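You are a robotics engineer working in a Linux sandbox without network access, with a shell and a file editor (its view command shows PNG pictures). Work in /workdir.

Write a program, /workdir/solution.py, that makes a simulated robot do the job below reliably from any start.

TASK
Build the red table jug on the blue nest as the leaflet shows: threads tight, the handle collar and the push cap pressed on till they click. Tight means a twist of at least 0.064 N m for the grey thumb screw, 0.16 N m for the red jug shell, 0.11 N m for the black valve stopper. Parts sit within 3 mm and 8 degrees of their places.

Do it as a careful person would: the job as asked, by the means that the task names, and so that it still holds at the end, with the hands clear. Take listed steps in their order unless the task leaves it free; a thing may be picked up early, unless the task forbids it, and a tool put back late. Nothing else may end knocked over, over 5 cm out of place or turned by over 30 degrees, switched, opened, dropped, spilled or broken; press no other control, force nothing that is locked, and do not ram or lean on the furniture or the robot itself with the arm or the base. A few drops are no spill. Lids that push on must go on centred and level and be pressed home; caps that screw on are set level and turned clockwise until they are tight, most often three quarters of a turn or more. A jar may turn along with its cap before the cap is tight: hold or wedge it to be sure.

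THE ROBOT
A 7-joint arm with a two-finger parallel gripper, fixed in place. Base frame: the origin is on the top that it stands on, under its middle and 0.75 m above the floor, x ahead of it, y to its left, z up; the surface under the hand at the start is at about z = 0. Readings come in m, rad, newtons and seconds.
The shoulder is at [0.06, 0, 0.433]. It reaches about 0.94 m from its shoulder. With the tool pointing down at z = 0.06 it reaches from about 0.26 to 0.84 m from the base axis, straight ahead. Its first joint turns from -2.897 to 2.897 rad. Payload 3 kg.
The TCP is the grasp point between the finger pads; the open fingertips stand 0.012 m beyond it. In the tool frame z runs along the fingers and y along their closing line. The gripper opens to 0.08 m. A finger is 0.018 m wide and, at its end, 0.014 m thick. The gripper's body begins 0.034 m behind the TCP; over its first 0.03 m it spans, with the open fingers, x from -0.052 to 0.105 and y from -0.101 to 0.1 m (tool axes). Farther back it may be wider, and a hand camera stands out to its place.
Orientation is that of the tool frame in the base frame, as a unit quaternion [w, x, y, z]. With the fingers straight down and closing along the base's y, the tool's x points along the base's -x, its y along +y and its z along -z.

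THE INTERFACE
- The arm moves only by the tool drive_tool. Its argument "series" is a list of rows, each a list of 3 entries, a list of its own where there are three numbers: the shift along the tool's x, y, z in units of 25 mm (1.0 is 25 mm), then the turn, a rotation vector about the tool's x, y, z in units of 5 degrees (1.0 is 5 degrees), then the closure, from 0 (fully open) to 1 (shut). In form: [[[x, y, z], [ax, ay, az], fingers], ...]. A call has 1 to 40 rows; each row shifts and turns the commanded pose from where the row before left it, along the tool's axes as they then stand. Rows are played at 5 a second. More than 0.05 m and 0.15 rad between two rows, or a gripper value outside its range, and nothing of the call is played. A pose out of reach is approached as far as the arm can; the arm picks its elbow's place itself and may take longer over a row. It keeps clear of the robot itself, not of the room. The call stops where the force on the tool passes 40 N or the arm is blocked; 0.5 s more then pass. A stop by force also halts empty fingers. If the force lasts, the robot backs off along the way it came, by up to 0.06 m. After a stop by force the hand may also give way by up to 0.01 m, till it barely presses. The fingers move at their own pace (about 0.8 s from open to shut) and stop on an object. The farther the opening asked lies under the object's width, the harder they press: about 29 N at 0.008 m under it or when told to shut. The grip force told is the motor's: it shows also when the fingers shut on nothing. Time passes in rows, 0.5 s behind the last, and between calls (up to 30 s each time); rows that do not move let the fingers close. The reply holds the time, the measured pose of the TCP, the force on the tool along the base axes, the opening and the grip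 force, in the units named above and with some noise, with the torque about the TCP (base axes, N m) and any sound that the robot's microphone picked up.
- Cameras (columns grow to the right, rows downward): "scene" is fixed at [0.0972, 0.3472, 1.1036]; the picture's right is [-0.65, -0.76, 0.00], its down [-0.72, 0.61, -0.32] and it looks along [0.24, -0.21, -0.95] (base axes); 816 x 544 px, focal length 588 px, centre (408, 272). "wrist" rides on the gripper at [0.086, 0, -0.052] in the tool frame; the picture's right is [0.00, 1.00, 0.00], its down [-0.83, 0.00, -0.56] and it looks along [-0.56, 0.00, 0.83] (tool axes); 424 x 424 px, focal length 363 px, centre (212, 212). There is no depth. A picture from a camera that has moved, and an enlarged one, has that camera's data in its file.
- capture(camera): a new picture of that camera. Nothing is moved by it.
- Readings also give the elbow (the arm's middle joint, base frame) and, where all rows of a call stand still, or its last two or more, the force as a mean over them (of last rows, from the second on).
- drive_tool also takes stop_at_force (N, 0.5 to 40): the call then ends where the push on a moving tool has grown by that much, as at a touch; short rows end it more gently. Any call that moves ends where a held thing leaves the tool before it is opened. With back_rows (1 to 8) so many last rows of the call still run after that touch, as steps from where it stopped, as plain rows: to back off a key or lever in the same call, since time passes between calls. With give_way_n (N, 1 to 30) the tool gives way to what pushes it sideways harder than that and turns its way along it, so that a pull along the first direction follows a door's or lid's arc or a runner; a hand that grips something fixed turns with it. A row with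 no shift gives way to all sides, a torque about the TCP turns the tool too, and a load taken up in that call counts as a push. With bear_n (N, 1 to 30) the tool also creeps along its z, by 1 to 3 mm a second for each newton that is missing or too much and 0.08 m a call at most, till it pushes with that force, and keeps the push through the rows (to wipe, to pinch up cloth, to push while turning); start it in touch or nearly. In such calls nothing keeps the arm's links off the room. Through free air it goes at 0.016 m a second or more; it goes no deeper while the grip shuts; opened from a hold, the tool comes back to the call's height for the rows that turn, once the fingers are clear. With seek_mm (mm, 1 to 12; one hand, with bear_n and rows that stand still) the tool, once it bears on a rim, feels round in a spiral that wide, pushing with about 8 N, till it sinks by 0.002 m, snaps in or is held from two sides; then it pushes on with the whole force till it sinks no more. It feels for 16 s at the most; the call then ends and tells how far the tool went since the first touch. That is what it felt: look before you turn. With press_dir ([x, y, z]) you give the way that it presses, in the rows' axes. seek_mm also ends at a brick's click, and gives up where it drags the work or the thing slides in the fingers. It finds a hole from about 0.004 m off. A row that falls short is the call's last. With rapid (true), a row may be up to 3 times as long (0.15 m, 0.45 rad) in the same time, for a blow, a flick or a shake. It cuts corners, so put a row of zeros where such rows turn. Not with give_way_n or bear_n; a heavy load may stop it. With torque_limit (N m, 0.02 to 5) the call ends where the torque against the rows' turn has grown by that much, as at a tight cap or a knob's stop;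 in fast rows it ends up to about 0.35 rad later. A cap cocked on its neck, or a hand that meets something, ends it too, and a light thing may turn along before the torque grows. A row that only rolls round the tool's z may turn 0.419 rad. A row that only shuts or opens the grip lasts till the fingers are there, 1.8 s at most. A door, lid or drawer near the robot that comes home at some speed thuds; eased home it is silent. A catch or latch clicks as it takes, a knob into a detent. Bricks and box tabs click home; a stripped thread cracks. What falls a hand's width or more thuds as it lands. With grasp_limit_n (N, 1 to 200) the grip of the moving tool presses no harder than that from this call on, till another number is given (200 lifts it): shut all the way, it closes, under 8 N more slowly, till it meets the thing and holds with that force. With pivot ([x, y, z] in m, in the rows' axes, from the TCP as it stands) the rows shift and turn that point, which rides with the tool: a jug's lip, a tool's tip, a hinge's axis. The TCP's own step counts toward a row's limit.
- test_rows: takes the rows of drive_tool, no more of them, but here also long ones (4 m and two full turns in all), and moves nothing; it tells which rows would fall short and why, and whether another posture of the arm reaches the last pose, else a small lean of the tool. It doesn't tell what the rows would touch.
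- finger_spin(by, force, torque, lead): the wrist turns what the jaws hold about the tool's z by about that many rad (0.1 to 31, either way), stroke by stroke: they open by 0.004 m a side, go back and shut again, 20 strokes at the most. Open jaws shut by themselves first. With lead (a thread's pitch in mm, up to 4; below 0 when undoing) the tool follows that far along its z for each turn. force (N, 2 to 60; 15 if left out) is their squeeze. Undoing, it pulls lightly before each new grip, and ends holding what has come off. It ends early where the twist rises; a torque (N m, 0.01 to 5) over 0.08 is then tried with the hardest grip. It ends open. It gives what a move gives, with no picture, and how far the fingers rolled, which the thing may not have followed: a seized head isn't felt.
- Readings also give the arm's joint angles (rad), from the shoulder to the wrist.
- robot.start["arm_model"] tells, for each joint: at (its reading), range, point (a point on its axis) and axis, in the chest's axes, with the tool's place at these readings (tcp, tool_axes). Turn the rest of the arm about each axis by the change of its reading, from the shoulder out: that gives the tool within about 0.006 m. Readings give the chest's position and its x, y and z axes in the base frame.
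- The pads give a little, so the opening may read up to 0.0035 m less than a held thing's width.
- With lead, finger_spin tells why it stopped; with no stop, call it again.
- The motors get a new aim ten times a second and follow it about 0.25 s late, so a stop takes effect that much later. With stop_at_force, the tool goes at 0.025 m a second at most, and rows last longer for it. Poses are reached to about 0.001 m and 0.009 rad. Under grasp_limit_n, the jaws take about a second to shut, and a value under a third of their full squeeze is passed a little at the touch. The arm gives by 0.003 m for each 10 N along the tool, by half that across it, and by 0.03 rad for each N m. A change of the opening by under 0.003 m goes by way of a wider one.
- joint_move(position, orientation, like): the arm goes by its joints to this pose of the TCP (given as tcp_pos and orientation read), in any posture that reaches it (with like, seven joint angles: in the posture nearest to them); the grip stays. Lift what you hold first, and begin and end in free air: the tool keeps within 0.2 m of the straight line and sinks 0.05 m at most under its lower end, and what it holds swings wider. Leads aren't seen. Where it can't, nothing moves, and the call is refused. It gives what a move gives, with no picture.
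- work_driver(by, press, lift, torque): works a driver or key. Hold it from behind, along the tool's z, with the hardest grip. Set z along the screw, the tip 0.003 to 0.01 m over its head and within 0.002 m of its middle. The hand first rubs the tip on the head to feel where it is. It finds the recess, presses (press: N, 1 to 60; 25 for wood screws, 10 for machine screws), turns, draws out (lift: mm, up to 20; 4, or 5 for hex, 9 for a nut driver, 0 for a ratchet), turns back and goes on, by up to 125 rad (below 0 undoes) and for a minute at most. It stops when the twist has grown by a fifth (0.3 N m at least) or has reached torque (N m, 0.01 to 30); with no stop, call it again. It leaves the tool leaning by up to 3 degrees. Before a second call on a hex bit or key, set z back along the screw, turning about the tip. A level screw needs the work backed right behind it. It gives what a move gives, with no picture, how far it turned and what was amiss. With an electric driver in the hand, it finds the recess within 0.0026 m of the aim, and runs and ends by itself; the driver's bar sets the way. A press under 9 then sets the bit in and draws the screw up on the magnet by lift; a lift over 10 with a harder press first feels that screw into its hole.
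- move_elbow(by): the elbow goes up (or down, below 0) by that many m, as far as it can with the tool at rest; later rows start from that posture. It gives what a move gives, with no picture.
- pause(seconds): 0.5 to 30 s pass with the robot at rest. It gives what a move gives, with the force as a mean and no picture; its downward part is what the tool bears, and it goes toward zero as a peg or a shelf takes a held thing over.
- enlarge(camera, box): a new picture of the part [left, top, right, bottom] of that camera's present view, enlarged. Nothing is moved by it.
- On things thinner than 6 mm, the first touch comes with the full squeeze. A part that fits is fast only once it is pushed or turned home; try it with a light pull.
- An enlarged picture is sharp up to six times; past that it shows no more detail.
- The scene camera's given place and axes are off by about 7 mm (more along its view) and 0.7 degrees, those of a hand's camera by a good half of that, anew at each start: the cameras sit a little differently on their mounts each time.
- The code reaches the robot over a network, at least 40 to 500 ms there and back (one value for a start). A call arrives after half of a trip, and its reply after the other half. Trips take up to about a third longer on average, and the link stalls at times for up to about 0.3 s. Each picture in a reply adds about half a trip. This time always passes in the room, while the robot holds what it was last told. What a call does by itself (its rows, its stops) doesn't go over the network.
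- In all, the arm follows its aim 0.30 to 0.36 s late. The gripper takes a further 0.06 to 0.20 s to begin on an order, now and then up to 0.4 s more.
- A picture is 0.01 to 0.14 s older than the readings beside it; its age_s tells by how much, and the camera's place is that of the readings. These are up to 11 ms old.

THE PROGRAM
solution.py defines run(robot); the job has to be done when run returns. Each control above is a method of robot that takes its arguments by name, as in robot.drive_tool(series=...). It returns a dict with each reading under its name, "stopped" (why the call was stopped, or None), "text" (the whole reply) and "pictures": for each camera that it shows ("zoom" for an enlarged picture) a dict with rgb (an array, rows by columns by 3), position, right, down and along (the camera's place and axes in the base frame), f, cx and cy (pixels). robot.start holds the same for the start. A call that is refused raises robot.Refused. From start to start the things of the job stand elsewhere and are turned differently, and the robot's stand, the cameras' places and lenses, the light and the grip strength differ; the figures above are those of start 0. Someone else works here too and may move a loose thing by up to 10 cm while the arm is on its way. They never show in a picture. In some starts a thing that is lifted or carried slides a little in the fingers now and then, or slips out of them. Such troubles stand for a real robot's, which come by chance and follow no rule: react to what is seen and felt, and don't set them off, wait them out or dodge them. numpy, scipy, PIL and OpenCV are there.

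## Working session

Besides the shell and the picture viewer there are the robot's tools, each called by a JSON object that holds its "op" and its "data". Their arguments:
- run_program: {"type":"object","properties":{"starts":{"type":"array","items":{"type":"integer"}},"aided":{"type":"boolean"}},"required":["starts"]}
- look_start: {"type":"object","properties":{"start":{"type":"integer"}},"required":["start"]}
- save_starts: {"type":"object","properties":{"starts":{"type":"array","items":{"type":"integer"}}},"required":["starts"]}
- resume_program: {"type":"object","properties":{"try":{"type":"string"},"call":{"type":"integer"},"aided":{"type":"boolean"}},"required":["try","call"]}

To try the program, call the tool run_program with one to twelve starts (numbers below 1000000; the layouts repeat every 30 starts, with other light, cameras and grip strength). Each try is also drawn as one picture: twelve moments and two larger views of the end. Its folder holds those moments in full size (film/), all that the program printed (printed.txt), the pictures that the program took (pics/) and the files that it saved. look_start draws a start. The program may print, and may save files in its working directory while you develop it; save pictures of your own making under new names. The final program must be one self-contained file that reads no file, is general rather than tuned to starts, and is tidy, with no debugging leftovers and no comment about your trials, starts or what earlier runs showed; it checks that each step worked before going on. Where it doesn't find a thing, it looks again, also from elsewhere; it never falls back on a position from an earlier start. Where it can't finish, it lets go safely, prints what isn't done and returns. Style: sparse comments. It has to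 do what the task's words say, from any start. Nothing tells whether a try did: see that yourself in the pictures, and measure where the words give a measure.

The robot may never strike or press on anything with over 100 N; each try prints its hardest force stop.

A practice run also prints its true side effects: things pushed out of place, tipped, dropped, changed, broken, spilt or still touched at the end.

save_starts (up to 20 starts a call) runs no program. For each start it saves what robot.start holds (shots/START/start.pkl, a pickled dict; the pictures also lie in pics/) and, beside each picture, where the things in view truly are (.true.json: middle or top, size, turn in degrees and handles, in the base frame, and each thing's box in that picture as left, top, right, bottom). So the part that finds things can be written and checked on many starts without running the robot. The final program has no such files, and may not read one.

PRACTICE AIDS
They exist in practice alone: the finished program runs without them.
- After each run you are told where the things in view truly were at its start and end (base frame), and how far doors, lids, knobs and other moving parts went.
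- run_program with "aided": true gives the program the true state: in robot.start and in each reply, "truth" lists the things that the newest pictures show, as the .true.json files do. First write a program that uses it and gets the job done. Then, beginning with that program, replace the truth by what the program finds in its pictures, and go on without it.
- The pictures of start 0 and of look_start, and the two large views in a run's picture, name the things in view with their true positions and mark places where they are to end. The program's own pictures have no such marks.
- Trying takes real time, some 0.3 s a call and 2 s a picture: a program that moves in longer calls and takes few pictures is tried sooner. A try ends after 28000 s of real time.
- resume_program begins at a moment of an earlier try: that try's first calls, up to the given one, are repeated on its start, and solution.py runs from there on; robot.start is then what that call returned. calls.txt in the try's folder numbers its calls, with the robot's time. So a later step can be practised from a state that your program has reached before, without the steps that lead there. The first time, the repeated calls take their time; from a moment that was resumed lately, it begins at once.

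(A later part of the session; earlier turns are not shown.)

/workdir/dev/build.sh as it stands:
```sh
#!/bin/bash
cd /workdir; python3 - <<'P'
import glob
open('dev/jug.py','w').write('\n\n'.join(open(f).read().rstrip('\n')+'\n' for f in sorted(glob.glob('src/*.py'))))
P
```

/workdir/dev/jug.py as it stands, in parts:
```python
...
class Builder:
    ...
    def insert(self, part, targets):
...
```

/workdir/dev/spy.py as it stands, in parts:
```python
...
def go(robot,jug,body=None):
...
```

```bash
cd /workdir; cat src/k_build.py
```

```text
# ---------------------------------------------------------------- building

def nudges(step, turns=()):
    """Small steps round a place, the nearest first."""
    yield Pose()
    for ring in (1, 2):
        yield from (Pose(R=yawed(ring * angle)) for angle in turns)
        yield from (Pose(ring * step * spoke(k * TAU / (6 * ring))) for k in np.arange(6 * ring) * 5 % (6 * ring))


def socket_heading(views, pose):
    """The foot's pose, turned so that the square over its socket lies on the edges seen."""
    body, square = (Shape(solid) for solid in FOOT.shape.solids)

    def support(place):
        traces = [Trace(view, square, place, MM, screens=[(body, place)]) for view in views]
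        return sum(trace.support(np.zeros(len(trace.points)), 0.4 * MM) for trace in traces) / max(sum(len(t.points) for t in traces), 1)

    finds = [Find(support(place), place) for place in turned(pose, 240)[:60]]
    log('socket', np.degrees(heading(best(finds).pose.R[:, 0])) % 90, best(finds).score, np.median([f.score for f in finds]))  #D
    return best(finds).pose


class Builder:
    def __init__(self, robot):
        self.arm, self.room = Arm(robot), Room()
        self.mover = Mover(self.arm, self.room)
        self.eyes = Eyes(self.mover)
        self.survey, self.hands = Survey(self.eyes), Hands(self.eyes)
        self.planner = self.hands.planner
        self.built, self.last_seen, self.shifted = [], {}, set()
        self.moving = None

    def build(self):
        self.survey.look_round()
        log('DUMP', 'room')  #D
        for part in STEPS:
            log('=====', part.name)  #D
            log('DUMP', 'step')  #D
            self.install(part)
            self.built.append(part)
        self.mover.rise(0.36)

    def install(self, part):
        self.planner.shunned, self.planner.fineness = [], 1
        self.arm.sounds.clear()
        self.shifted.clear()
        for _ in range(16):
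            try:
                if self.advance(part):
                    return
            except Lost:
                raise
            except (Trouble, self.arm.robot.Refused) as trouble:
                log('TROUBLE', type(trouble).__name__, trouble)  #D
                self.recover(trouble)
        raise Trouble(f"the {part.name} couldn't be fitted")

    def advance(self, part):
        """Takes the next step toward having the part in the jug; tells whether it is in."""
        room = self.room
        for other in self.loose():
            if other not in room.things and (other in self.last_seen or other is COLLAR or other is part):
                self.moving = None
                self.find_again(other, self.last_seen.pop(other, None), other is part)
        if self.placed(part) or (part in CLICKS and self.arm.latched):
            return self.fasten(part)
        blocker = self.obstructing(part) or (self.hemmed_in() if part is LINER else None)
        if blocker is not None:
            self.shifted.add(blocker)
            self.move(blocker, self.parkings(blocker))
        elif not self.move(part, self.stations(part)):
            self.make_room(part)
        return False

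    def find_again(self, part, near, due):
        """Looks for a part that was moved or dropped. The one that is due may have fallen onto the jug."""
        if due and near is not None and np.linalg.norm((near - self.survey.nest.p)[:2]) < 0.06:
            self.room.put(part, self.seat(part).raised(PROUD.get(part, 0)))
                return self.inspect(part)
        self.survey.relocate(part, near)

    def recover(self, trouble):
        hands, part = self.hands, self.moving
        self.planner.shunned.append(hands.last_try)
        self.arm.rest()
        if hands.holding:
            try:
                return self.put_aside()
            except Trouble as again:
                log('TROUBLE again', again)  #D
                self.arm.rest()
        if hands.holding:
            hands.lower(0.0, 3 * MM)
        if hands.part is not None:
            self.last_seen[part] = hands.carried.p
        elif isinstance(trouble, Gone) and part in self.room.things:
            self.last_seen[part] = self.room.things.pop(part)[1] @ part.shape.core
        hands.let_go()
        self.arm.rest(1.5)

    # -- where parts belong

    def loose(self):
        return [part for part in STEPS if part not in self.built]

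    def top(self, part):
        return self.room.pose(part) @ (UP * part.top)

    def seat(self, part):
        nest = self.survey.nest
        centre = nest.p if STEPS[part] is None else self.top(STEPS[part])
        # Tightening the stopper takes up the foot's play and turns the collar clockwise by about this much.
        return Pose([*centre[:2], part.seat], nest.R @ yawed(0.02 * (part is COLLAR)))

    def errors(self, part):
        """How far the part lies beside its seat, above it, and askew."""
        pose, seat = self.room.pose(part), self.seat(part)
        middle = UP * min(part.top, 0.05)
        return (np.linalg.norm((pose @ middle - seat @ middle)[:2]), (pose @ middle - seat @ middle)[2],
                pose.gap(seat)[1] if part is COLLAR else pose.tilt)

    def placed(self, part):
        beside, above, askew = self.errors(part)
        return beside < 3 * MM and -5 * MM < above < PROUD.get(part, 0) + 2.2 * MM and askew < 0.09

    def inspect(self, part):
        """Measures a part on the jug from two sides, and from two more if it isn't plain to see."""
        pose, side = self.room.pose(part), heading(-self.arm.pose.R[:, 0]) - heading(self.survey.nest.p)
        top, side = pose @ (UP * part.top), np.clip(wrap(side - 0.8) + 0.8, -1.6, 3.2)
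        size, views = 0.2 if part is COLLAR else max(0.08, 3 * part.width / 2, 0.12 * (part is FOOT)), []
        onward, jug = 1 if side < 0.8 else -1, [part for part in STEPS if self.room.in_jug(part)]
        for swings, distance, doubtful in (((0, 1.8), 0.15, False), ((2.6, 0.9), 0.21, True)):
            for yaw in heading(top) + side + onward * np.array(swings):
                if self.eyes.aim(top, max(distance, 0.19 * (part is COLLAR)), yaw, 0.1, skip=jug):
                    views.append(self.eyes.shoot(top, size + 0.07 * doubtful))
            find = best(self.sightings(part, pose, views, doubtful) if views else [])
            if find.pose is not None: log('inspect', part.name, find.pose.p / MM, 'top', find.pose @ (UP * part.top) / MM, np.degrees(find.pose.tilt), np.degrees(heading(find.pose.R[:, 0])), [find.score])  #D
            if find.score > (0.55 if doubtful else 0.66):
                return self.room.put(part, find.pose)
        raise Gone(f"the {part.name} isn't on the jug")

    def sightings(self, part, pose, views, askew):
        """Fits of a part on the jug, scored by its edges and, unless it outgrows the pictures, by its colour."""
        search, seat = Search(views, part, pose @ part.shape.core, 0.03), self.seat(part)
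        headings = turned(seat, 90) if part is COLLAR else [pose]
        guesses = [(pose, 3 * MM, 0.04, 0), (pose, 7 * MM, 0.3, 0.06)]
        if part is COLLAR:
            upright = best(search.match(guess, 0, np.arange(8) * 2 * MM) for guess in headings).pose
            guesses += [(upright, 3 * MM, 0.04, 0), (upright, 7 * MM, 0.3, 0.06)]
        if askew and part.top < 0.1:
            leaning = [Pose(guess.p, turn(tilt * spoke(side)) @ guess.R) for guess in headings[::5]
                       for tilt in ((0.4,) if part is COLLAR else (0.4, 0.9, 1.5)) for side in np.arange(6) * TAU / 6]
            finds = [search.match(guess, 0.012, np.arange(5) * 5 * MM) for guess in leaning]
            guesses += [(search.climb(find, 0.15, 0.07).pose, 3 * MM, 0.07, 0.05) for find in leading(finds, 3, 0.4)]
        for guess, shift, tilt, cost in guesses:
            play = [shift, shift, shift, tilt, tilt, 0.08 * (part in (FOOT, COLLAR))]
            found, score = refit(views, part.shape, guess, play, Pose(guess @ (UP * part.top)), self.room.near(pose @ (UP * part.top), part))
            yield Find(score - cost + (min(search.match(found, 2 * MM).score, 0.2) if part.top < 0.1 else 0.2), found)

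    # -- moving parts

    def move(self, part, stations):
        """Takes the part to the first of the stations that a hold can be found for; tells whether there was one."""
        self.moving = part
        if part is FOOT and self.room.pose(part).tilt < 0.2:
            self.square_foot()
        for put, targets, steepest in stations:
            hold = self.planner.plan(part, self.room.pose(part), targets, steepest) if targets else None
            if hold is not None:
                log('move', part.name, put.__name__, 'slant', slant_of(self.room.pose(part).R @ hold.tool.R), slant_of(targets[0].R @ hold.tool.R), 'spot', hold.spot / MM, hold.gap / MM, hold.sweep / MM)  #D
                self.hands.pick(part, hold)
                put(part, targets)
                return True
        return False

    def square_foot(self):
        pose = self.room.pose(FOOT)
        views = self.eyes.orbit(pose.p + 0.01 * UP, 0.21, (-0.8, 0.7, 2.2), 0.12, (FOOT, "clutter"))
        pose, score = refit(views, Shape(FOOT.shape.solids[0]), pose, self.survey.STANDING, screens=self.room.near(pose.p, FOOT)) if views else (pose, 0)
        log('foot', pose.p / MM, score)  #D
        if score < 0.3:
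            raise Gone("the foot has moved")
        self.room.put(FOOT, socket_heading(views, pose))

    def stations(self, part):
        """Where to take the part next: the way to set it down, the poses that will do, and the hand's greatest slant there."""
        seat, tilt = self.seat(part), self.room.pose(part).tilt
        if part is COLLAR:
            yield self.insert, [seat], 0.5
            yield from self.parkings(part)
        elif tilt < 0.5:
            yield self.insert, turned(seat, 4 if part is FOOT else 12), 0.95
        else:
            yield from self.parkings(part)

    def parkings(self, part):
        """Stations on the free mat: upright if the part can stand, else on its side. The collar can hang on the jug."""
        if part is COLLAR and STRAINER in self.built:
            yield self.rest_on_neck, turned(self.seat(part).raised(PROUD[part]), 24), 1.75
        spots, shape = self.free_spots(part), part.shape
        rests = [axes for axes in shape.rests if abs(axes[2, 2]) < 0.5]
        if shape.round:
            rests = [np.eye(3)] + [axes @ yawed(roll) for axes in rests or [turn([0, np.pi / 2, 0])] for roll in np.arange(6) * TAU / 6]
        else:
            rests.sort(key=lambda axes: -axes[2] @ self.room.pose(part).R[2] if part in self.room.things else 0)
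        for axes in rests:
            yield self.park, [shape.resting(pose.R @ axes, spot) for spot in spots for pose in turned(Pose(), 8)], 1.15

    def free_spots(self, part):
        survey, span = self.survey, part.shape.span
        here = (self.room.pose(part) if part in self.room.things else self.hands.carried).p
        spots = survey.places()[30:-30:6, 30:-30:6].reshape(-1, 3)
        room = self.room.distance(spots + 0.01 * UP, (part,), 0.2) - span
        costs = (np.linalg.norm(spots - here, axis=1) + 3 * np.abs(np.linalg.norm(spots, axis=1) - 0.52)
                 + 12 * np.maximum(0.07 - room, 0) + 8 * np.maximum(0.2 + span - np.linalg.norm(spots - survey.nest.p, axis=1), 0))
        chosen = []
        for i in np.argsort(costs):
            if room[i] > 0.015 and len(chosen) < 3 and all(np.linalg.norm(spots[i] - other) > 0.08 for other in chosen):
                chosen.append(spots[i])
        return chosen

    def obstructing(self, part):
        """A loose part that lies over this one, or where it is to go."""
        places = [self.seat(part).raised(height) for height in (0, 0.01, 0.02, 0.04)]
        if part is not COLLAR:
            places += [self.room.pose(part).raised(height) for height in (0.006, 0.012, 0.024, 0.04)]
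        points = spread(places, part.shape.skin)
        for other in self.loose():
            if other is not part and other in self.room.things and other not in self.shifted:
                if other.shape.distance(self.room.pose(other).inverse() @ points).min() < (6 if other is COLLAR else 0.5) * MM:
                    return other
        return None

    def hemmed_in(self):
        """A part that the hand will hardly get at, once the jug has grown beside it."""
        room, present = self.room, self.room.things
        room.things = dict(present)
        try:
            for part in self.loose():
                if part in present and part not in self.shifted and np.linalg.norm(room.pose(part).p - self.survey.nest.p) < 0.3:
                    picks = self.planner.picks(part, room.pose(part), room.pose(part), 1.15, lambda hold: True)
                    if next(picks, [np.inf])[0] > (2.6 if part is COLLAR else 1.9):
                        return part
                room.things[part] = part.shape, self.seat(part)
            return None
        finally:
            room.things = present

    def make_room(self, part, possible=None):
        """Moves aside whatever keeps the hand from the part or from the jug."""
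        things = self.room.things
        ends = (self.room.pose(part).p, self.survey.nest.p)
        gaps = {other: min(np.linalg.norm((things[other][1] @ other.shape.middle - end)[:2]) for end in ends) - other.shape.span
                for other in self.loose() if other is not part and other in things}
        near = sorted((other for other in gaps if gaps[other] < 0.13), key=gaps.get)
        if possible is None:
            def possible():
                return any(self.planner.plan(part, self.room.pose(part), targets, steepest) for _, targets, steepest in self.stations(part))
        for other in [*near, "tall", "clutter"]:
            if other in things:
                entry = things.pop(other)
                helps = possible()
                log('make room', getattr(other, 'name', other), helps)  #D
                if helps and other not in gaps:
                    return
                things[other] = entry
                if helps and self.move(other, self.parkings(other)):
                    return
        if self.planner.fineness == 1:
            self.planner.fineness = 2
            return
        for other in [part] * (not self.room.in_jug(part)) + near:
            if other not in self.shifted:
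                self.shifted.add(other)
                if self.move(other, self.parkings(other)):
                    return
        if self.room.in_jug(part) or "doubted" in self.shifted:
            raise Lost(f"the {part.name} can't be got at")
        self.shifted.add("doubted")
        self.moving = part
        raise Gone(f"the {part.name} may lie otherwise")

    def put_aside(self):
        hands, part = self.hands, self.hands.part
        if self.room.distance(hands.carried @ part.shape.skin).min() < 10 * MM:
            self.mover.slide(self.arm.pose.raised(min(part.entry, 0.03)), step=0.012)
        for put, targets, _ in self.parkings(part):
            if targets and slant_of(targets[0].R @ hands.hold.tool.R) < 1.75 and self.planner.landing(part, hands.hold, targets, 26 * MM)[1]:
                return put(part, targets)
        raise NoWay(f"no room to set the {part.name} down")

    def park(self, part, targets):
        hands = self.hands
        target = hands.bring(targets, 10 * MM)
        hands.lower(target.p[2] - 6 * MM, force=3)
        hands.release()
        pose = self.room.pose(part)
        if pose.tilt > 0.2:
            self.arm.rest(1.5)
            views = self.survey.close_views(part, pose)
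            search = Search(views, part, pose @ part.shape.core, 0.015)
            find = confirm(views, part, search.climb(search.match(pose, 0.012), 0.1), self.survey.ASKEW, self.room)
            if not self.survey.accept(part, find):
                raise Gone(f"the {part.name} has rolled away")

    def rest_on_neck(self, part, targets):
        """Leaves the collar loose on the jug's neck, from where it can be taken from above."""
        target = self.hands.bring(targets, part.entry + 4 * MM)
        self.grope(part, target.raised(-PROUD[part]), part.entry + 6 * MM, 4.5 * MM, self.ease)
        self.hands.release()
        self.inspect(part)

    def insert(self, part, targets):
        hands = self.hands
        target = hands.bring(targets, part.entry + 4 * MM)
        if part is SHELL:
            # Its neck has to pass the gasket before its rim meets the foot.
            self.grope(part, Pose([*self.top(GASKET)[:2], part.seat + 13 * MM], target.R), 11 * MM, 1.5 * MM, self.sink)
        self.grope(part, target, min(part.entry + 4 * MM, 40 * MM), PROUD.get(part, 0) * (part not in CLICKS) + 2.5 * MM, self.sink)
        hands.release()
        self.inspect(part)

    def grope(self, part, target, start, slack, descend):
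        """Lowers the part to within the slack of the target. Where it lands too high, it is led by the torque or feels round."""
        hands, touches, pattern = self.hands, [], nudges(0.9 * MM, (0.07, -0.07) * (part is FOOT))
        below = GASKET if target.p[2] > part.seat + 10 * MM else STEPS[part]
        rim = self.top(below)[2] if below else NEST.high[2]
        if hands.carried.p[2] > target.p[2] + start + 2 * MM:
            hands.lower(target.p[2] + start, 4 * MM)
        height = hands.carried.p[2] - target.p[2]
        for count in range(26):
            if height < slack or (part in CLICKS and self.arm.latched):
                return
            lead = hands.lead(rim) if count % 8 in (1, 2, 3, 4) else None
            if self.arm.force[2] > 1.5 or touches:
                height += 3 * MM
                self.mover.slide(self.arm.pose.raised(3 * MM), step=0.004)
            if count % 4 == 1:
                hands.review()
            if count == 25:
                nudge, height = min(touches, key=lambda touch: touch[0])[1], max(touch[0] for touch in touches) + 2 * MM
            elif lead is not None:
                nudge = Pose(np.clip((hands.carried.p - target.p) * [1, 1, 0] + MM * lead, -4 * MM, 4 * MM) @ target.R)
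            else:
                nudge = next(pattern, Pose())
            hands.hover(target @ nudge, height)
            height = descend(part, target.p[2], slack)
            touches.append((height, nudge))
            log('touch', target.R @ nudge.p / MM, height / MM, (hands.carried.p - target.p) / MM, self.arm.force)  #D
        if height > slack + 4.5 * MM:
            raise Trouble(f"the {part.name} doesn't go in")

    def ease(self, part, level, slack):
        """One light try at lowering the part to just within the slack; returns how far above the level it stays."""
        hands = self.hands
        for _ in range(4):
            hands.lower(level + slack - 1.5 * MM, 0.6 * MM, 2)
            if hands.carried.p[2] < level + slack:
                break
            hands.bear(3, [self.arm.row()] * 4)
            if self.arm.force[2] > 1.5:
                break
        return hands.carried.p[2] - level

    def sink(self, part, level, slack):
        """One try at lowering the part all the way; returns how far above the level it stays."""
        hands = self.hands
        if part is COLLAR and self.ease(part, level, 4.5 * MM) > 4.5 * MM:
            return hands.carried.p[2] - level
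        for _ in range(3):
            hands.lower(level - 3 * MM)
            hands.bear(6 if part in CLICKS else 4)
            if hands.carried.p[2] < level + slack or self.arm.force[2] > 2.5:
                break
        for force in (10, 16):
            if part in CLICKS and not self.arm.latched and hands.carried.p[2] < level + PROUD[part] + 2 * MM:
                hands.bear(force)
        hands.feel()
        return hands.carried.p[2] - level

    def fasten(self, part):
        """Screws a placed part down or presses it home, and tells whether it then sits on its seat."""
        self.moving = part
        if part in THREADS:
            stroke = self.planner.stroke(part)
            if stroke is None:
                self.make_room(part, lambda: self.planner.stroke(part))
                return False
            log('arc', stroke.angle, np.pi - stroke.tool.tilt)  #D
            self.hands.screw(part, stroke)
            self.room.put(part, self.room.pose(part).raised(part.seat - self.room.pose(part).p[2]))
            self.inspect(part)
            if "pop" in self.arm.sounds and not self.arm.latched:
                self.hands.press(part)
        elif part in CLICKS and not self.arm.latched:
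            self.hands.press(part)
            self.inspect(part)
            if not self.arm.latched:
                raise Trouble(f"the {part.name} doesn't click")
        beside, above, askew = self.errors(part)
        return part in CLICKS or (beside < 3 * MM and above < 2.2 * MM and askew < 0.1)


def run(robot):
    builder = Builder(robot)
    try:
        builder.build()
        print("The jug is built.")
    except (Trouble, robot.Refused, ValueError, IndexError, KeyError, cv2.error) as trouble:
        if not isinstance(trouble, (Trouble, robot.Refused)): raise  #D
        print(f"Stopped, as {trouble}. Not fitted: {', '.join(part.name for part in builder.loose())}.")
        with contextlib.suppress(Trouble, robot.Refused):
            builder.hands.let_go()
            builder.mover.rise(0.3)
```

```bash
cd /workdir; cat > solution.py <<'E'
import sys; sys.path.insert(0,'/workdir/dev')
import spy, jug
def run(robot): spy.go(robot,jug)
E
cp solution.py dev/wrapper.py; bash dev/build.sh; python3 -c "import solution"; cat dev/spy.py; cat dev/lg.sh; free -m; df -h /workdir | tail -1; du -sh runs
```

```text
import sys,pickle,time,traceback,os,resource
sys.path.insert(0,'/workdir/dev')
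import numpy as np
np.set_printoptions(precision=2,suppress=True,linewidth=200)
def fmt(x):
    if isinstance(x,(float,np.floating)): return f'{x:.2f}'
    if isinstance(x,(list,tuple)): return '['+' '.join(fmt(y) for y in x)+']'
    return str(x)
class Spy:
    """Logs calls, stops and (when aided) the truth about the part in hand; the program itself never sees any of it."""
    def __init__(s,robot,jug):
        s.r=robot; s.log=[]; s.t0=time.time(); s.last=robot.start; s.n=0; s.f=open('log.txt','w',buffering=1); s.b=None; s.jug=jug; s.events=[]; s.limit=2300; s.nd=0; s.most=9
        jug.LOG[0]=s.say
    def dump(s,tag,*extra):
        if tag=='route':
            if s.b.moving is None or 'aim' in [f.name for f in traceback.extract_stack()]: return
            s.nd+=1
            if s.nd>6: return
        b=s.b; T={(k if isinstance(k,str) else 'T:'+k.name):(v[0] if k in('walls','clutter','tall','camera') else None,v[1]) for k,v in b.room.things.items()}
        pickle.dump(dict(things=T,floor=b.room.floor,pose=b.arm.pose,joints=b.arm.joints,width=b.arm.width,load=b.mover.load,nest=b.survey.nest,low=b.survey.low,high=b.survey.high,extra=extra,tint=b.eyes.tint),open(f'dump_{tag}_{s.n}.pkl','wb'))
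    def say(s,*a):
        if a[0]=='DUMP': return s.dump(*a[1:])
        line=' '.join(fmt(x) for x in a); s.f.write(f"{s.last['time']:.0f} #{s.n} {line}\n")
        if a[0] in('TROUBLE','TROUBLE again','SLID','REFUSED') or (a[0]=='HEARD' and a[1]!='snap'): s.events.append(f"{s.last['time']:.0f}:{line.replace('TROUBLE ','')[:48]}")
    def __getattr__(s,n):
        v=getattr(s.r,n)
        if n in('capture','enlarge'):
            def f(**k):
                r=v(**k); s.n+=1; T=r.pop('truth',None); p=s.b and s.b.moving
                s.log.append(dict(n=s.n,cam=k['camera'],kind=n,truth=T,time=s.last['time'],width=s.last['grip_width'],tcp=s.last['tcp_pos'],quat=s.last['orientation'],part=p and p.name,cor=s.b and (s.b.eyes.correction.p,s.b.eyes.correction.R)))
                for t in T or ():
                    if p and t['name'].endswith(p.name): s.say('   true',np.array(t['centre'])*1000,t['yaw'],t['tilt'],np.array(t['foot_top_z'])*1000,'tcp',np.array(s.last['tcp_pos'])*1000)
                return r
            return f
        if n in('drive_tool','joint_move','pause'):
            def f(**k):
                try: s.last=v(**k)
                except s.r.Refused as e: s.n+=1; s.say('REFUSED',n,e,s.last['joint angles'],k if n=='joint_move' else ''); raise
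                s.n+=1; r=s.last; r.pop('truth',None)
                if r['time']>s.limit or sum('SLID' not in e and 'HEARD' not in e for e in s.events)>s.most: raise RuntimeError('dev limit')
                if r['stopped']: s.say('   stop',r['stopped'][:110],r['wrist_force'])
                if r.get('heard'): s.say('HEARD',r['heard'])
                for key in r:
                    if 'short' in key or 'fell' in key: s.say('   ',key,r[key])
                if 'short' in r['text']: s.say('   short',[l for l in r['text'].split('\n') if 'short' in l][0][:200])
                return r
            return f
        return v
def go(robot,jug,body=None):
    s=Spy(robot,jug); init=jug.Builder.__init__
    def hook(self,r): init(self,r); s.b=self
    jug.Builder.__init__=hook
    try: (body or jug.run)(s)
    except Exception: s.say(traceback.format_exc()); print(traceback.format_exc()[-500:])
    finally:
        pickle.dump(s.log,open('log.pkl','wb'))
        print(f"sim {s.last['time']:.0f} real {time.time()-s.t0:.0f} cpu {time.process_time():.0f} mem {resource.getrusage(0).ru_maxrss//1000}",s.events[:6])
#!/bin/bash
# lg.sh RUN from to [true]
grep -v -e ' aim out of' -e ' aim no free' -e ' stop stopped in row .*\(as was asked\|amount asked\)' runs/$1/log.txt | { [ -n "$4" ] && cat || grep -v ' true '; } | awk -v a=${2:-0} -v b=${3:-99999} '$1>=a && $1<=b' | sed -e 's/  */ /g' -e 's/\[ /[/g' -e 's/; the commanded pose.*one//' | cut -c1-${W:-150}
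               total        used        free      shared  buff/cache   available
Mem:            3984         411        3333          13         475        3573
Swap:              0           0           0
/dev/vda        252G  4.0G   78G   5% /
2.0G	runs
```

```bash
cd /workdir; cat src/j_hands.py src/i_grasp.py
```

```text
# ---------------------------------------------------------------- picking, placing, turning

class Hands:
    def __init__(self, eyes):
        self.eyes, self.mover, self.arm, self.room = eyes, eyes.mover, eyes.arm, eyes.mover.room
        self.planner = Planner(self.mover)
        self.part = self.hold = self.edges = None
        self.screwed, self.last_try = 0.0, self.arm.pose.R

    def pick(self, part, hold):
        arm, self.last_try = self.arm, self.room.pose(part).R @ hold.tool.R
        pose = self.approach(part, hold)
        arm.grip()
        tool = pose.inverse() @ arm.pose
        tool.p += tool.R[:, 1] * (tool.R[:, 1] @ (hold.spot - tool.p))
        self.part, self.hold, self.screwed = part, replace(hold, tool=tool), 0.0
        del self.room.things[part]
        self.feel()
        view = self.eyes.shoot()
        self.refit_hold(view, part.shape, 0.0)
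        self.edges = as_seen(view, part.shape, self.carried) or part.shape
        self.mover.slide(arm.pose.raised(Planner.LIFT), step=0.012)
        self.review()

    def approach(self, part, hold):
        """Brings the open fingers round the part, looking twice on the way, since it may be moved meanwhile."""
        arm, views = self.arm, []
        pose = first = self.room.pose(part)
        arm.open_to(hold.opening)
        self.mover.travel((pose @ hold.stance).backed(Planner.BACK), self.planner.reach(pose @ hold.stance))
        rise, loose = (0, 0) if first.p[2] == 0 else (0.7 * MM, 0.02)
        spin = 0.02 if part in (FOOT, COLLAR) or first.tilt > 0.1 else 0
        for play, back in ((4 * MM, 22 * MM), (1.5 * MM, 3 * MM)):
            views.append(self.eyes.shoot(pose @ part.shape.middle, max(3 * part.shape.span, 0.08)))
            pose, score = refit(views, part.shape, pose, [play, play, rise, loose, loose, spin], screens=self.room.near(pose.p, part))
            log('sight', part.name, (pose.p - first.p) / MM, pose.p / MM, score, 0.0)  #D
            if score < 0.34 or np.linalg.norm(pose.p - first.p) > 6 * MM:
                raise Gone(f"the {part.name} has moved")
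            if arm.glide((pose @ hold.stance).backed(back), stop_at_force=7)["stopped"]:
                raise Gone(f"the hand met something at the {part.name}")
        arm.settle(pose @ hold.stance)
        if arm.pose.gap(pose @ hold.stance)[0] > 2.5 * MM:
            raise NoWay(f"the hand can't get to the {part.name}")
        return pose

    @property
    def holding(self):
        return self.part is not None and -5 * MM < self.arm.width - self.hold.width < 2.5 * MM

    @property
    def carried(self):
        return self.arm.pose @ self.hold.tool.inverse()

    def feel(self):
        if not self.holding:
            raise Gone(f"the {self.part.name} isn't in the fingers")

    def refit_hold(self, view, shape, sag):
        """Takes note of where the part sits between the fingers, given how far it may have sunk; returns how well it is seen."""
        pose, down = self.carried, np.abs(self.arm.pose.R[2])
        frame = Pose(pose @ self.hold.spot, self.arm.pose.R)
        x, _, z = sag * down + 2 * MM * (1 - down)
        _, unmoved = refit([view], shape, pose, [0.4 * MM, 0.4 * MM, 0.4 * MM, 0.002, 0.005, 0.002], frame)
        found, score = refit([view], shape, pose, [x, 0.4 * MM, z, 0.002, 25 * sag, 0.002], frame)
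        change = frame.inverse() @ found @ pose.inverse() @ frame
        moved = score > unmoved + 0.1 and np.linalg.norm(change.p) + 0.03 * abs(turn_of(change.R)[1]) > 1.2 * MM
        log('held' if sag else 'grip', self.part.name, change.p / MM, np.degrees(turn_of(change.R))[1], score, unmoved, self.arm.width / MM, 'at', pose.p / MM)  #D
        if score > 0.4 and (moved or not sag):
            if sag: log('SLID', self.part.name, change.p / MM, np.degrees(turn_of(change.R))[1])  #D
            self.hold.tool = found.shifted(-frame.R[:, 1] * change.p[1]).inverse() @ self.arm.pose
        self.mover.load = self.hold.tool.inverse() @ self.part.shape.skin
        return max(score, unmoved)

    def review(self):
        """Compares how the part sits between the fingers with how it sat when it was gripped."""
        self.feel()
        view = self.eyes.shoot()
        if self.refit_hold(view, self.edges, 8 * MM) < 0.4:
            self.refit_hold(view, self.part.shape, 12 * MM)

    def bring(self, targets, height):
        """Carries the part to this height over the best of the targets, and returns that one."""
        _, target, joints = self.planner.landing(self.part, self.hold, targets, height)
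        if target is None:
            raise NoWay(f"no room to set the {self.part.name} down")
        self.mover.travel((target @ self.hold.tool).raised(height + 12 * MM), joints)
        self.review()
        self.hover(target, height)
        return target

    def hover(self, target, height):
        self.arm.settle((target @ self.hold.tool).raised(height))
        self.feel()

    def lower(self, height, step=1.2 * MM, force=4):
        """Goes down till the part is at this height or touches something; tells whether it touched."""
        stopped = self.arm.glide(self.arm.pose.raised(height - self.carried.p[2]), step=step, stop_at_force=force)["stopped"]
        self.feel()
        return bool(stopped)

    def bear(self, force, rows=None, **options):
        """Pushes down, during the rows or else for a moment."""
        reply = self.arm.drive(rows or [self.arm.row()] * 6, bear_n=force, press_dir=(-self.arm.pose.R[2]).tolist(), **options)
        if not rows: log('bear', force, self.arm.pose.p / MM, self.arm.force)  #D
        return reply

    def release(self):
        arm, part = self.arm, self.part
        self.room.put(part, self.carried)
        arm.open_to(self.hold.opening if part is COLLAR else self.hold.width + 7 * MM)
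        self.part, self.mover.load = None, np.zeros((0, 3))
        self.mover.slide(arm.pose.backed(35 * MM), step=0.015)

    def let_go(self):
        """Opens the fingers and draws back, whatever state they are in."""
        arm = self.arm
        if arm.closure == 1:
            arm.open_to(min(arm.width + 10 * MM, 0.08))
        self.part, self.mover.load = None, np.zeros((0, 3))
        back = arm.pose.backed(40 * MM)
        if self.room.clearance(back @ hand(arm.width)) >= min(self.room.clearance(arm.pose @ hand(arm.width)), 5 * MM):
            arm.glide(back, step=0.015)

    def press(self, part):
        """Presses on the part's top with the fingertips till it clicks."""
        arm, tool = self.arm, self.planner.poke(part)
        arm.open_to(max(part.width - 25 * MM, 0))
        self.mover.travel(tool.raised(25 * MM))
        arm.settle(tool.raised(6 * MM))
        arm.glide(tool.raised(-6 * MM), step=1.2 * MM, stop_at_force=4)
        for force in (10, 18, 28):
            if not arm.latched:
                self.bear(force)
        self.mover.slide(arm.pose.raised(30 * MM))

    def torque(self, point, readings):
        """The mean torque about a point."""
        arm = self.arm
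        return np.mean([arm.rest()["torque"] + np.cross(arm.pose.p - point, arm.force) for _ in range(readings)], 0)

    def twist(self, axis, readings):
        return self.torque(axis, readings)[2]

    def lead(self, rim):
        """The way to move a part that has landed on one side of a rim at this height, or None if the torque doesn't tell."""
        side = np.cross(UP, self.torque(np.r_[self.carried.p[:2], rim], 3))
        log('lead', side / max(self.arm.force[2], 0.1) / MM, self.arm.force)  #D
        if np.linalg.norm(side) < 0.035 or self.arm.force[2] < 1.5:
            return None
        return unit(-side if self.part in PLUGS else side)

    def screw(self, part, stroke):
        """Turns the part clockwise, stroke by stroke, till it is tight."""
        arm, (_, aim, pitch, length) = self.arm, THREADS[part]
        opening = part.width + 9 * MM
        arm.open_to(opening)
        self.mover.travel(stroke.tool.raised(35 * MM))
        zero, snug, limit = self.twist(stroke.axis, 5), False, max(self.screwed, length) + 1.2 * TAU
        while self.screwed < limit:
            grip = stroke.tool.raised(max(length - self.screwed, 0) * pitch / TAU + MM)
            if arm.glide(grip, stop_at_force=7)["stopped"]:
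                raise Trouble(f"the fingers met something at the {part.name}")
            arm.settle(grip)
            arm.grip()
            if abs(arm.width - part.width) > 4 * MM:
                raise Gone(f"the {part.name} isn't in the fingers")
            if not snug:
                rows, angle = [arm.row()] * 2, 0.0
                while angle < stroke.angle:
                    step = np.interp(self.screwed + angle - length, (-1.2, -0.8, 0.9, 1.5), (0.14, 0.035, 0.035, 0.07))
                    rows.append(arm.row(*stroke.step(step)))
                    angle += step
                snug = bool(self.bear(4, rows, torque_limit=max(0.55 * aim, 0.09))["stopped"])
                log('stroke', self.screwed, stroke.done(arm.pose), stroke.angle, arm.pose.p / MM, arm.force, arm.reply['torque'], snug)  #D
            tight, snug = self.tighten(part, stroke, zero) if snug else (False, False)
            angle = stroke.done(arm.pose)
            self.screwed += angle
            arm.open_to(opening)
            if tight:
                return self.mover.slide(arm.pose.raised(35 * MM), step=0.015)
            self.mover.slide(arm.pose.raised(grip.p[2] + 2 * MM - arm.pose.p[2]))
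            count = int(np.ceil(abs(angle) / (0.35 if stroke.tool.tilt > 3.1 else 0.14))) or 1
            arm.drive([arm.row(*stroke.step(-angle / count))] * count)
            self.mover.check()
        raise Trouble(f"the {part.name} doesn't get tight")

    def tighten(self, part, stroke, zero):
        """Goes on in small steps, measuring the twist; tells whether the part is tight, and whether it is still snug."""
        arm, (asked, aim, _, _), twists = self.arm, THREADS[part], [0.0]
        while stroke.done(arm.pose) < stroke.angle + 0.12:
            arm.drive([arm.row(*stroke.step(0.012 if twists[-1] > 0.04 else 0.02))])
            twists.append(self.twist(stroke.axis, 2) - zero)
            if twists[-1] > aim:
                twists[-1] = 0.4 * twists[-1] + 0.6 * (self.twist(stroke.axis, 3) - zero)
            tight = twists[-1] > aim or (len(twists) > 12 and min(twists[-12:]) > 1.2 * asked) or "pop" in arm.sounds
            if tight or (len(twists) > 12 and max(twists[-6:]) < 0.05):
                log('tight' if tight else 'slack', self.screwed + stroke.done(arm.pose), np.array(twists), zero)  #D
                return tight, False
        log('steps', np.array(twists))  #D
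        return False, True
# ---------------------------------------------------------------- choosing a hold

@dataclass
class Hold:
    """The tool's pose in a part's frame, the spot that is pinched, its width, the room left beside it,
    and how far the closing fingers sweep the part along to their middle."""
    tool: Pose
    spot: np.ndarray
    width: float
    gap: float = 6 * MM
    sweep: float = 0.0

    @property
    def opening(self):
        return min(self.width + 2 * (self.gap + abs(self.sweep)), 0.08)

    @property
    def stance(self):
        """The tool's pose before the fingers close."""
        return self.tool @ Pose([0, self.sweep, 0])

    @property
    def kind(self):
        """What the hold has in common with those turned about the part's axis."""
        return tuple(np.round([*self.tool.R[2], *(self.tool.inverse() @ self.spot), self.spot[2]], 4))


@dataclass
class Stroke:
    """A clockwise turn of the hand about the upright through a point, from a first pose."""
    axis: np.ndarray
    tool: Pose
    angle: float

    def step(self, angle):
        """The shift and the turn, in the tool's axes, that go on by an angle."""
        step = self.tool.inverse() @ Pose(self.axis, yawed(-angle)) @ self.tool.shifted(-self.axis)
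        return step.p, turn_of(step.R)

    def done(self, pose):
        return (heading(self.tool.R[:, 1]) - heading(pose.R[:, 1]) + 1) % TAU - 1


@cache
def pinch_table(part, fineness):
    """Every way to pinch the part: tool axes, TCP, spot, width, cost and sweep."""
    leans = rolls(np.arange(32 * fineness) * TAU / (32 * fineness), 1)
    turns = np.vstack([pointing(yaw) @ leans for yaw in np.arange(36 * fineness) * TAU / (36 * fineness)])
    rows = []
    for frame, width, depth, cost in part.pinches:
        for aside, beyond, extra in ((0, depth, 0), (5 * MM, 9 * MM, 0.25), (-5 * MM, 9 * MM, 0.25), (0, 8.9 * MM, 0.15)):
            for side in (0, -1, 1) if part in SQUAT else (0,):
                axes, each = frame.R @ turns, np.ones(len(turns))
                rows.append((axes, frame.p - axes @ [aside, 0, beyond], np.outer(each, frame.p), each * width,
                             each * (cost + extra + 1.2 * abs(side)), each * side * (0.04 - width / 2 - 4 * MM)))
    return joined(rows)


def slant_of(axes):
    return np.arccos(np.clip(-axes[..., 2, 2], -1, 1))


def crowding(clearance):
    """The cost of passing things this closely."""
    return np.interp(clearance, np.array([1.5, 3, 6, 14]) * MM, (1.5, 0.7, 0.3, 0)) if clearance > 1.5 * MM else np.inf


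class Planner:
    BACK, LIFT = 50 * MM, 22 * MM

    def __init__(self, mover):
        self.mover, self.room = mover, mover.room
        self.shunned, self.fineness = [], 1
        self.extremes = hand(0.06)[spatial.ConvexHull(hand(0.06)).vertices]

    def candidates(self, part, pose, end, steepest):
        """Holds that keep the palm clear and leave the hand no more slanted than that at the end, by rising cost."""
        axes, points, spots, widths, costs, sweeps = pinch_table(part, self.fineness)
        turns = pose.R @ axes
        slants, last, stances = slant_of(turns), slant_of(end.R @ axes), pose @ points + sweeps[:, None] * turns[..., 1]
        costs = costs + 0.6 * slants + 0.8 * last + 1.5 * np.abs(turns[:, 2, 1])
        for failed in self.shunned:
            costs += np.interp((turns * failed).sum((1, 2)), (2.3, 2.9), (0, 1.2))
        usable = np.flatnonzero((slants < 1.35) & (last < steepest) & ((sweeps == 0) | (pose.p[2] == 0 and pose.tilt < 0.01)))
        usable = usable[stances[usable, 2] + (turns[usable, 2] @ self.extremes.T).min(1) > self.room.floor + MM]
        corners = self.extremes[self.extremes[:, 2] < -0.036]
        for batch in np.array_split(usable[np.argsort(costs[usable])], len(usable) // 300 + 1) if len(usable) else ():
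            clearance = self.room.distance(stances[batch, None] + corners @ turns[batch].transpose(0, 2, 1), (part,), 2 * MM)
            for i in batch[clearance.min(1) > 1.5 * MM]:
                yield costs[i], Hold(Pose(points[i], axes[i]), spots[i], widths[i], 4 * MM, sweeps[i])

    def picks(self, part, pose, end, steepest, wanted):
        """The wanted holds that the hand can take, by rising cost."""
        waiting = []
        for i, (cost, hold) in zip(range(2000), self.candidates(part, pose, end, steepest)):
            while waiting and waiting[0][0] <= cost + 0.1:
                yield heapq.heappop(waiting)[::2]
            if wanted(hold) and self.mover.kinematics.roomy(pose @ hold.stance):
                holds = [hold] if hold.sweep else [replace(hold, gap=gap) for gap in (6 * MM, 3 * MM)]
                extra, hold = min((self.squeeze(part, pose, hold) for hold in holds), key=lambda pair: pair[0])
                joints = self.reach(pose @ hold.stance) if extra < np.inf else None
                if joints is not None:
                    heapq.heappush(waiting, (cost + extra + self.mover.kinematics.strain(joints), i, hold))
        while waiting:
            yield heapq.heappop(waiting)[::2]

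    def squeeze(self, part, pose, hold):
        """The cost of the narrows that the open hand passes on its way to the hold."""
        way = spread([hold.stance.backed(share * self.BACK) for share in (0, 0.3, 0.6, 1)], hand(hold.opening))
        if part.shape.distance(way[:3]).min() < 1.6 * MM:
            return np.inf, hold
        cost = 0.35 * (hold.gap < 4 * MM)
        if part is COLLAR and hold.width == part.width:
            # Let go, it sinks a little, and mustn't then hang on the fingers.
            cost += np.interp(SNAGS.distance(way[:3] + 4 * MM * UP).min(), (0, 4 * MM), (1.2, 0))
        way = np.r_[pose @ way, pose.raised(self.LIFT) @ way[:1]]
        return cost + crowding(self.room.distance(way, (part,)).min()), hold

    def reach(self, tool):
        """Joint angles for the pose from which the hand advances to this one."""
        joints = self.mover.posture(tool)
        return None if joints is None else self.mover.onward(tool.backed(self.BACK), joints)

    def landing(self, part, hold, targets, height):
        """The cost of the best target for a part held so that comes down from a height, the target, and the joint angles above it."""
        mover, opened, options = self.mover, hand(hold.width + 7 * MM), [(np.inf, -1, None, None)]
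        for i, target in enumerate(targets):
            tool = target @ hold.tool
            if all(mover.kinematics.roomy(tool.raised(rise)) for rise in np.linspace(0, max(height + 12 * MM, 35 * MM), 4)):
                way = spread([tool.raised(2.5 * MM), tool.raised(20 * MM), tool.backed(15 * MM), tool.backed(40 * MM)], opened)
                clearance = self.room.clearance(way, (part,))
                cost = crowding(clearance[0]) + crowding(clearance[1:].min())
                if part is COLLAR and self.room.distance(tool.raised(MM) @ fingers(hold.width - 2 * MM), (part,)).min() < 2 * MM:
                    continue
                joints = mover.posture(tool) if cost < min(options)[0] else None
                over = None if joints is None else mover.onward(tool.raised(height + 12 * MM), joints)
                if over is not None:
                    cost += mover.kinematics.strain(np.array([joints, over])).max() + 0.02 * np.abs(over - mover.arm.joints).sum()
                    options.append((cost, i, target, over))
        cost, _, target, joints = min(options)
        return cost, target, joints

    def plan(self, part, pose, targets, steepest):
        """A hold that serves both to pick the part up and to set it down at one of the targets, or None."""
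        height = part.entry + 4 * MM if targets[0].p[2] > 0.1 or part is SHELL else 16 * MM
        tries, patience = collections.Counter(), 2 if part.shape.round and len(targets) > 4 else 36
        least, chosen = np.inf, None

        def wanted(hold):
            return tries[hold.kind] < patience

        for cost, hold in self.picks(part, pose, targets[0], steepest, wanted):
            if cost + 0.5 > least or tries.total() > (120 if chosen is None else 40):
                break
            if wanted(hold):
                tries[hold.kind] += 1
                cost += self.landing(part, hold, targets, height)[0]
                if cost < least:
                    least, chosen = cost, hold
        return chosen

    def stroke(self, part):
        """The widest free stroke for screwing the part down, or None. The hand leans only if it must."""
        spot = self.room.pose(part) @ (UP * part.spot) * [1, 1, 0] + UP * (part.seat + part.spot)
        jug, step = [thing for thing in STEPS if self.room.in_jug(thing)], 0.07
        outline, found = np.vstack([hand(part.width + 9 * MM), PALM + 7 * MM * UP]), Stroke(spot, None, 0.5)
        for lean in (0, 0.25, 0.4, 0.55):
            aside = 5 * MM * (lean > 0)
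            depth = 12 * MM - (12 * MM - part.depth - (9 * MM - aside) * np.sin(lean)) / np.cos(lean)
            poses = [Pose(spot, pointing(heading(spot) + angle, lean)) @ Pose([aside, 0, -depth]) for angle in np.arange(3.15, -1.6, -step)]
            free = self.room.distance(spread(poses, outline), jug).min(1) > 7 * MM
            for i in np.flatnonzero(free):
                joints = self.mover.posture(poses[i])
                free[i] = joints is not None and abs(joints[2]) < 0.5 and self.mover.kinematics.roomy(poses[i].raised(0.035))
            for run, in ndimage.find_objects(ndimage.label(free)[0]):
                angle = min((run.stop - run.start - 3) * step, 4.3)
                if angle > found.angle:
                    found = Stroke(spot, poses[run.start], angle)
            if found.angle > 1.3:
                break
        return found if found.tool else None

    def poke(self, part):
        """The tool's pose with the fingertips on the middle of the part's top."""
        top = self.room.pose(part) @ (UP * part.top)
        for lean, swing in itertools.product((0, 0.2, 0.35, 0.5), (0, 0.5, -0.5, 1, -1, 1.5, 2, 2.5)):
            tool = Pose(top, pointing(heading(top) + swing, lean)) @ Pose([7 * MM * (lean > 0), 0, -12 * MM])
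            if (self.room.distance(tool @ hand(part.width), (part,)).min() > 5 * MM
                    and self.mover.posture(tool) is not None and self.mover.posture(tool.raised(0.03)) is not None):
                return tool
        raise NoWay(f"no room to press the {part.name}")
```

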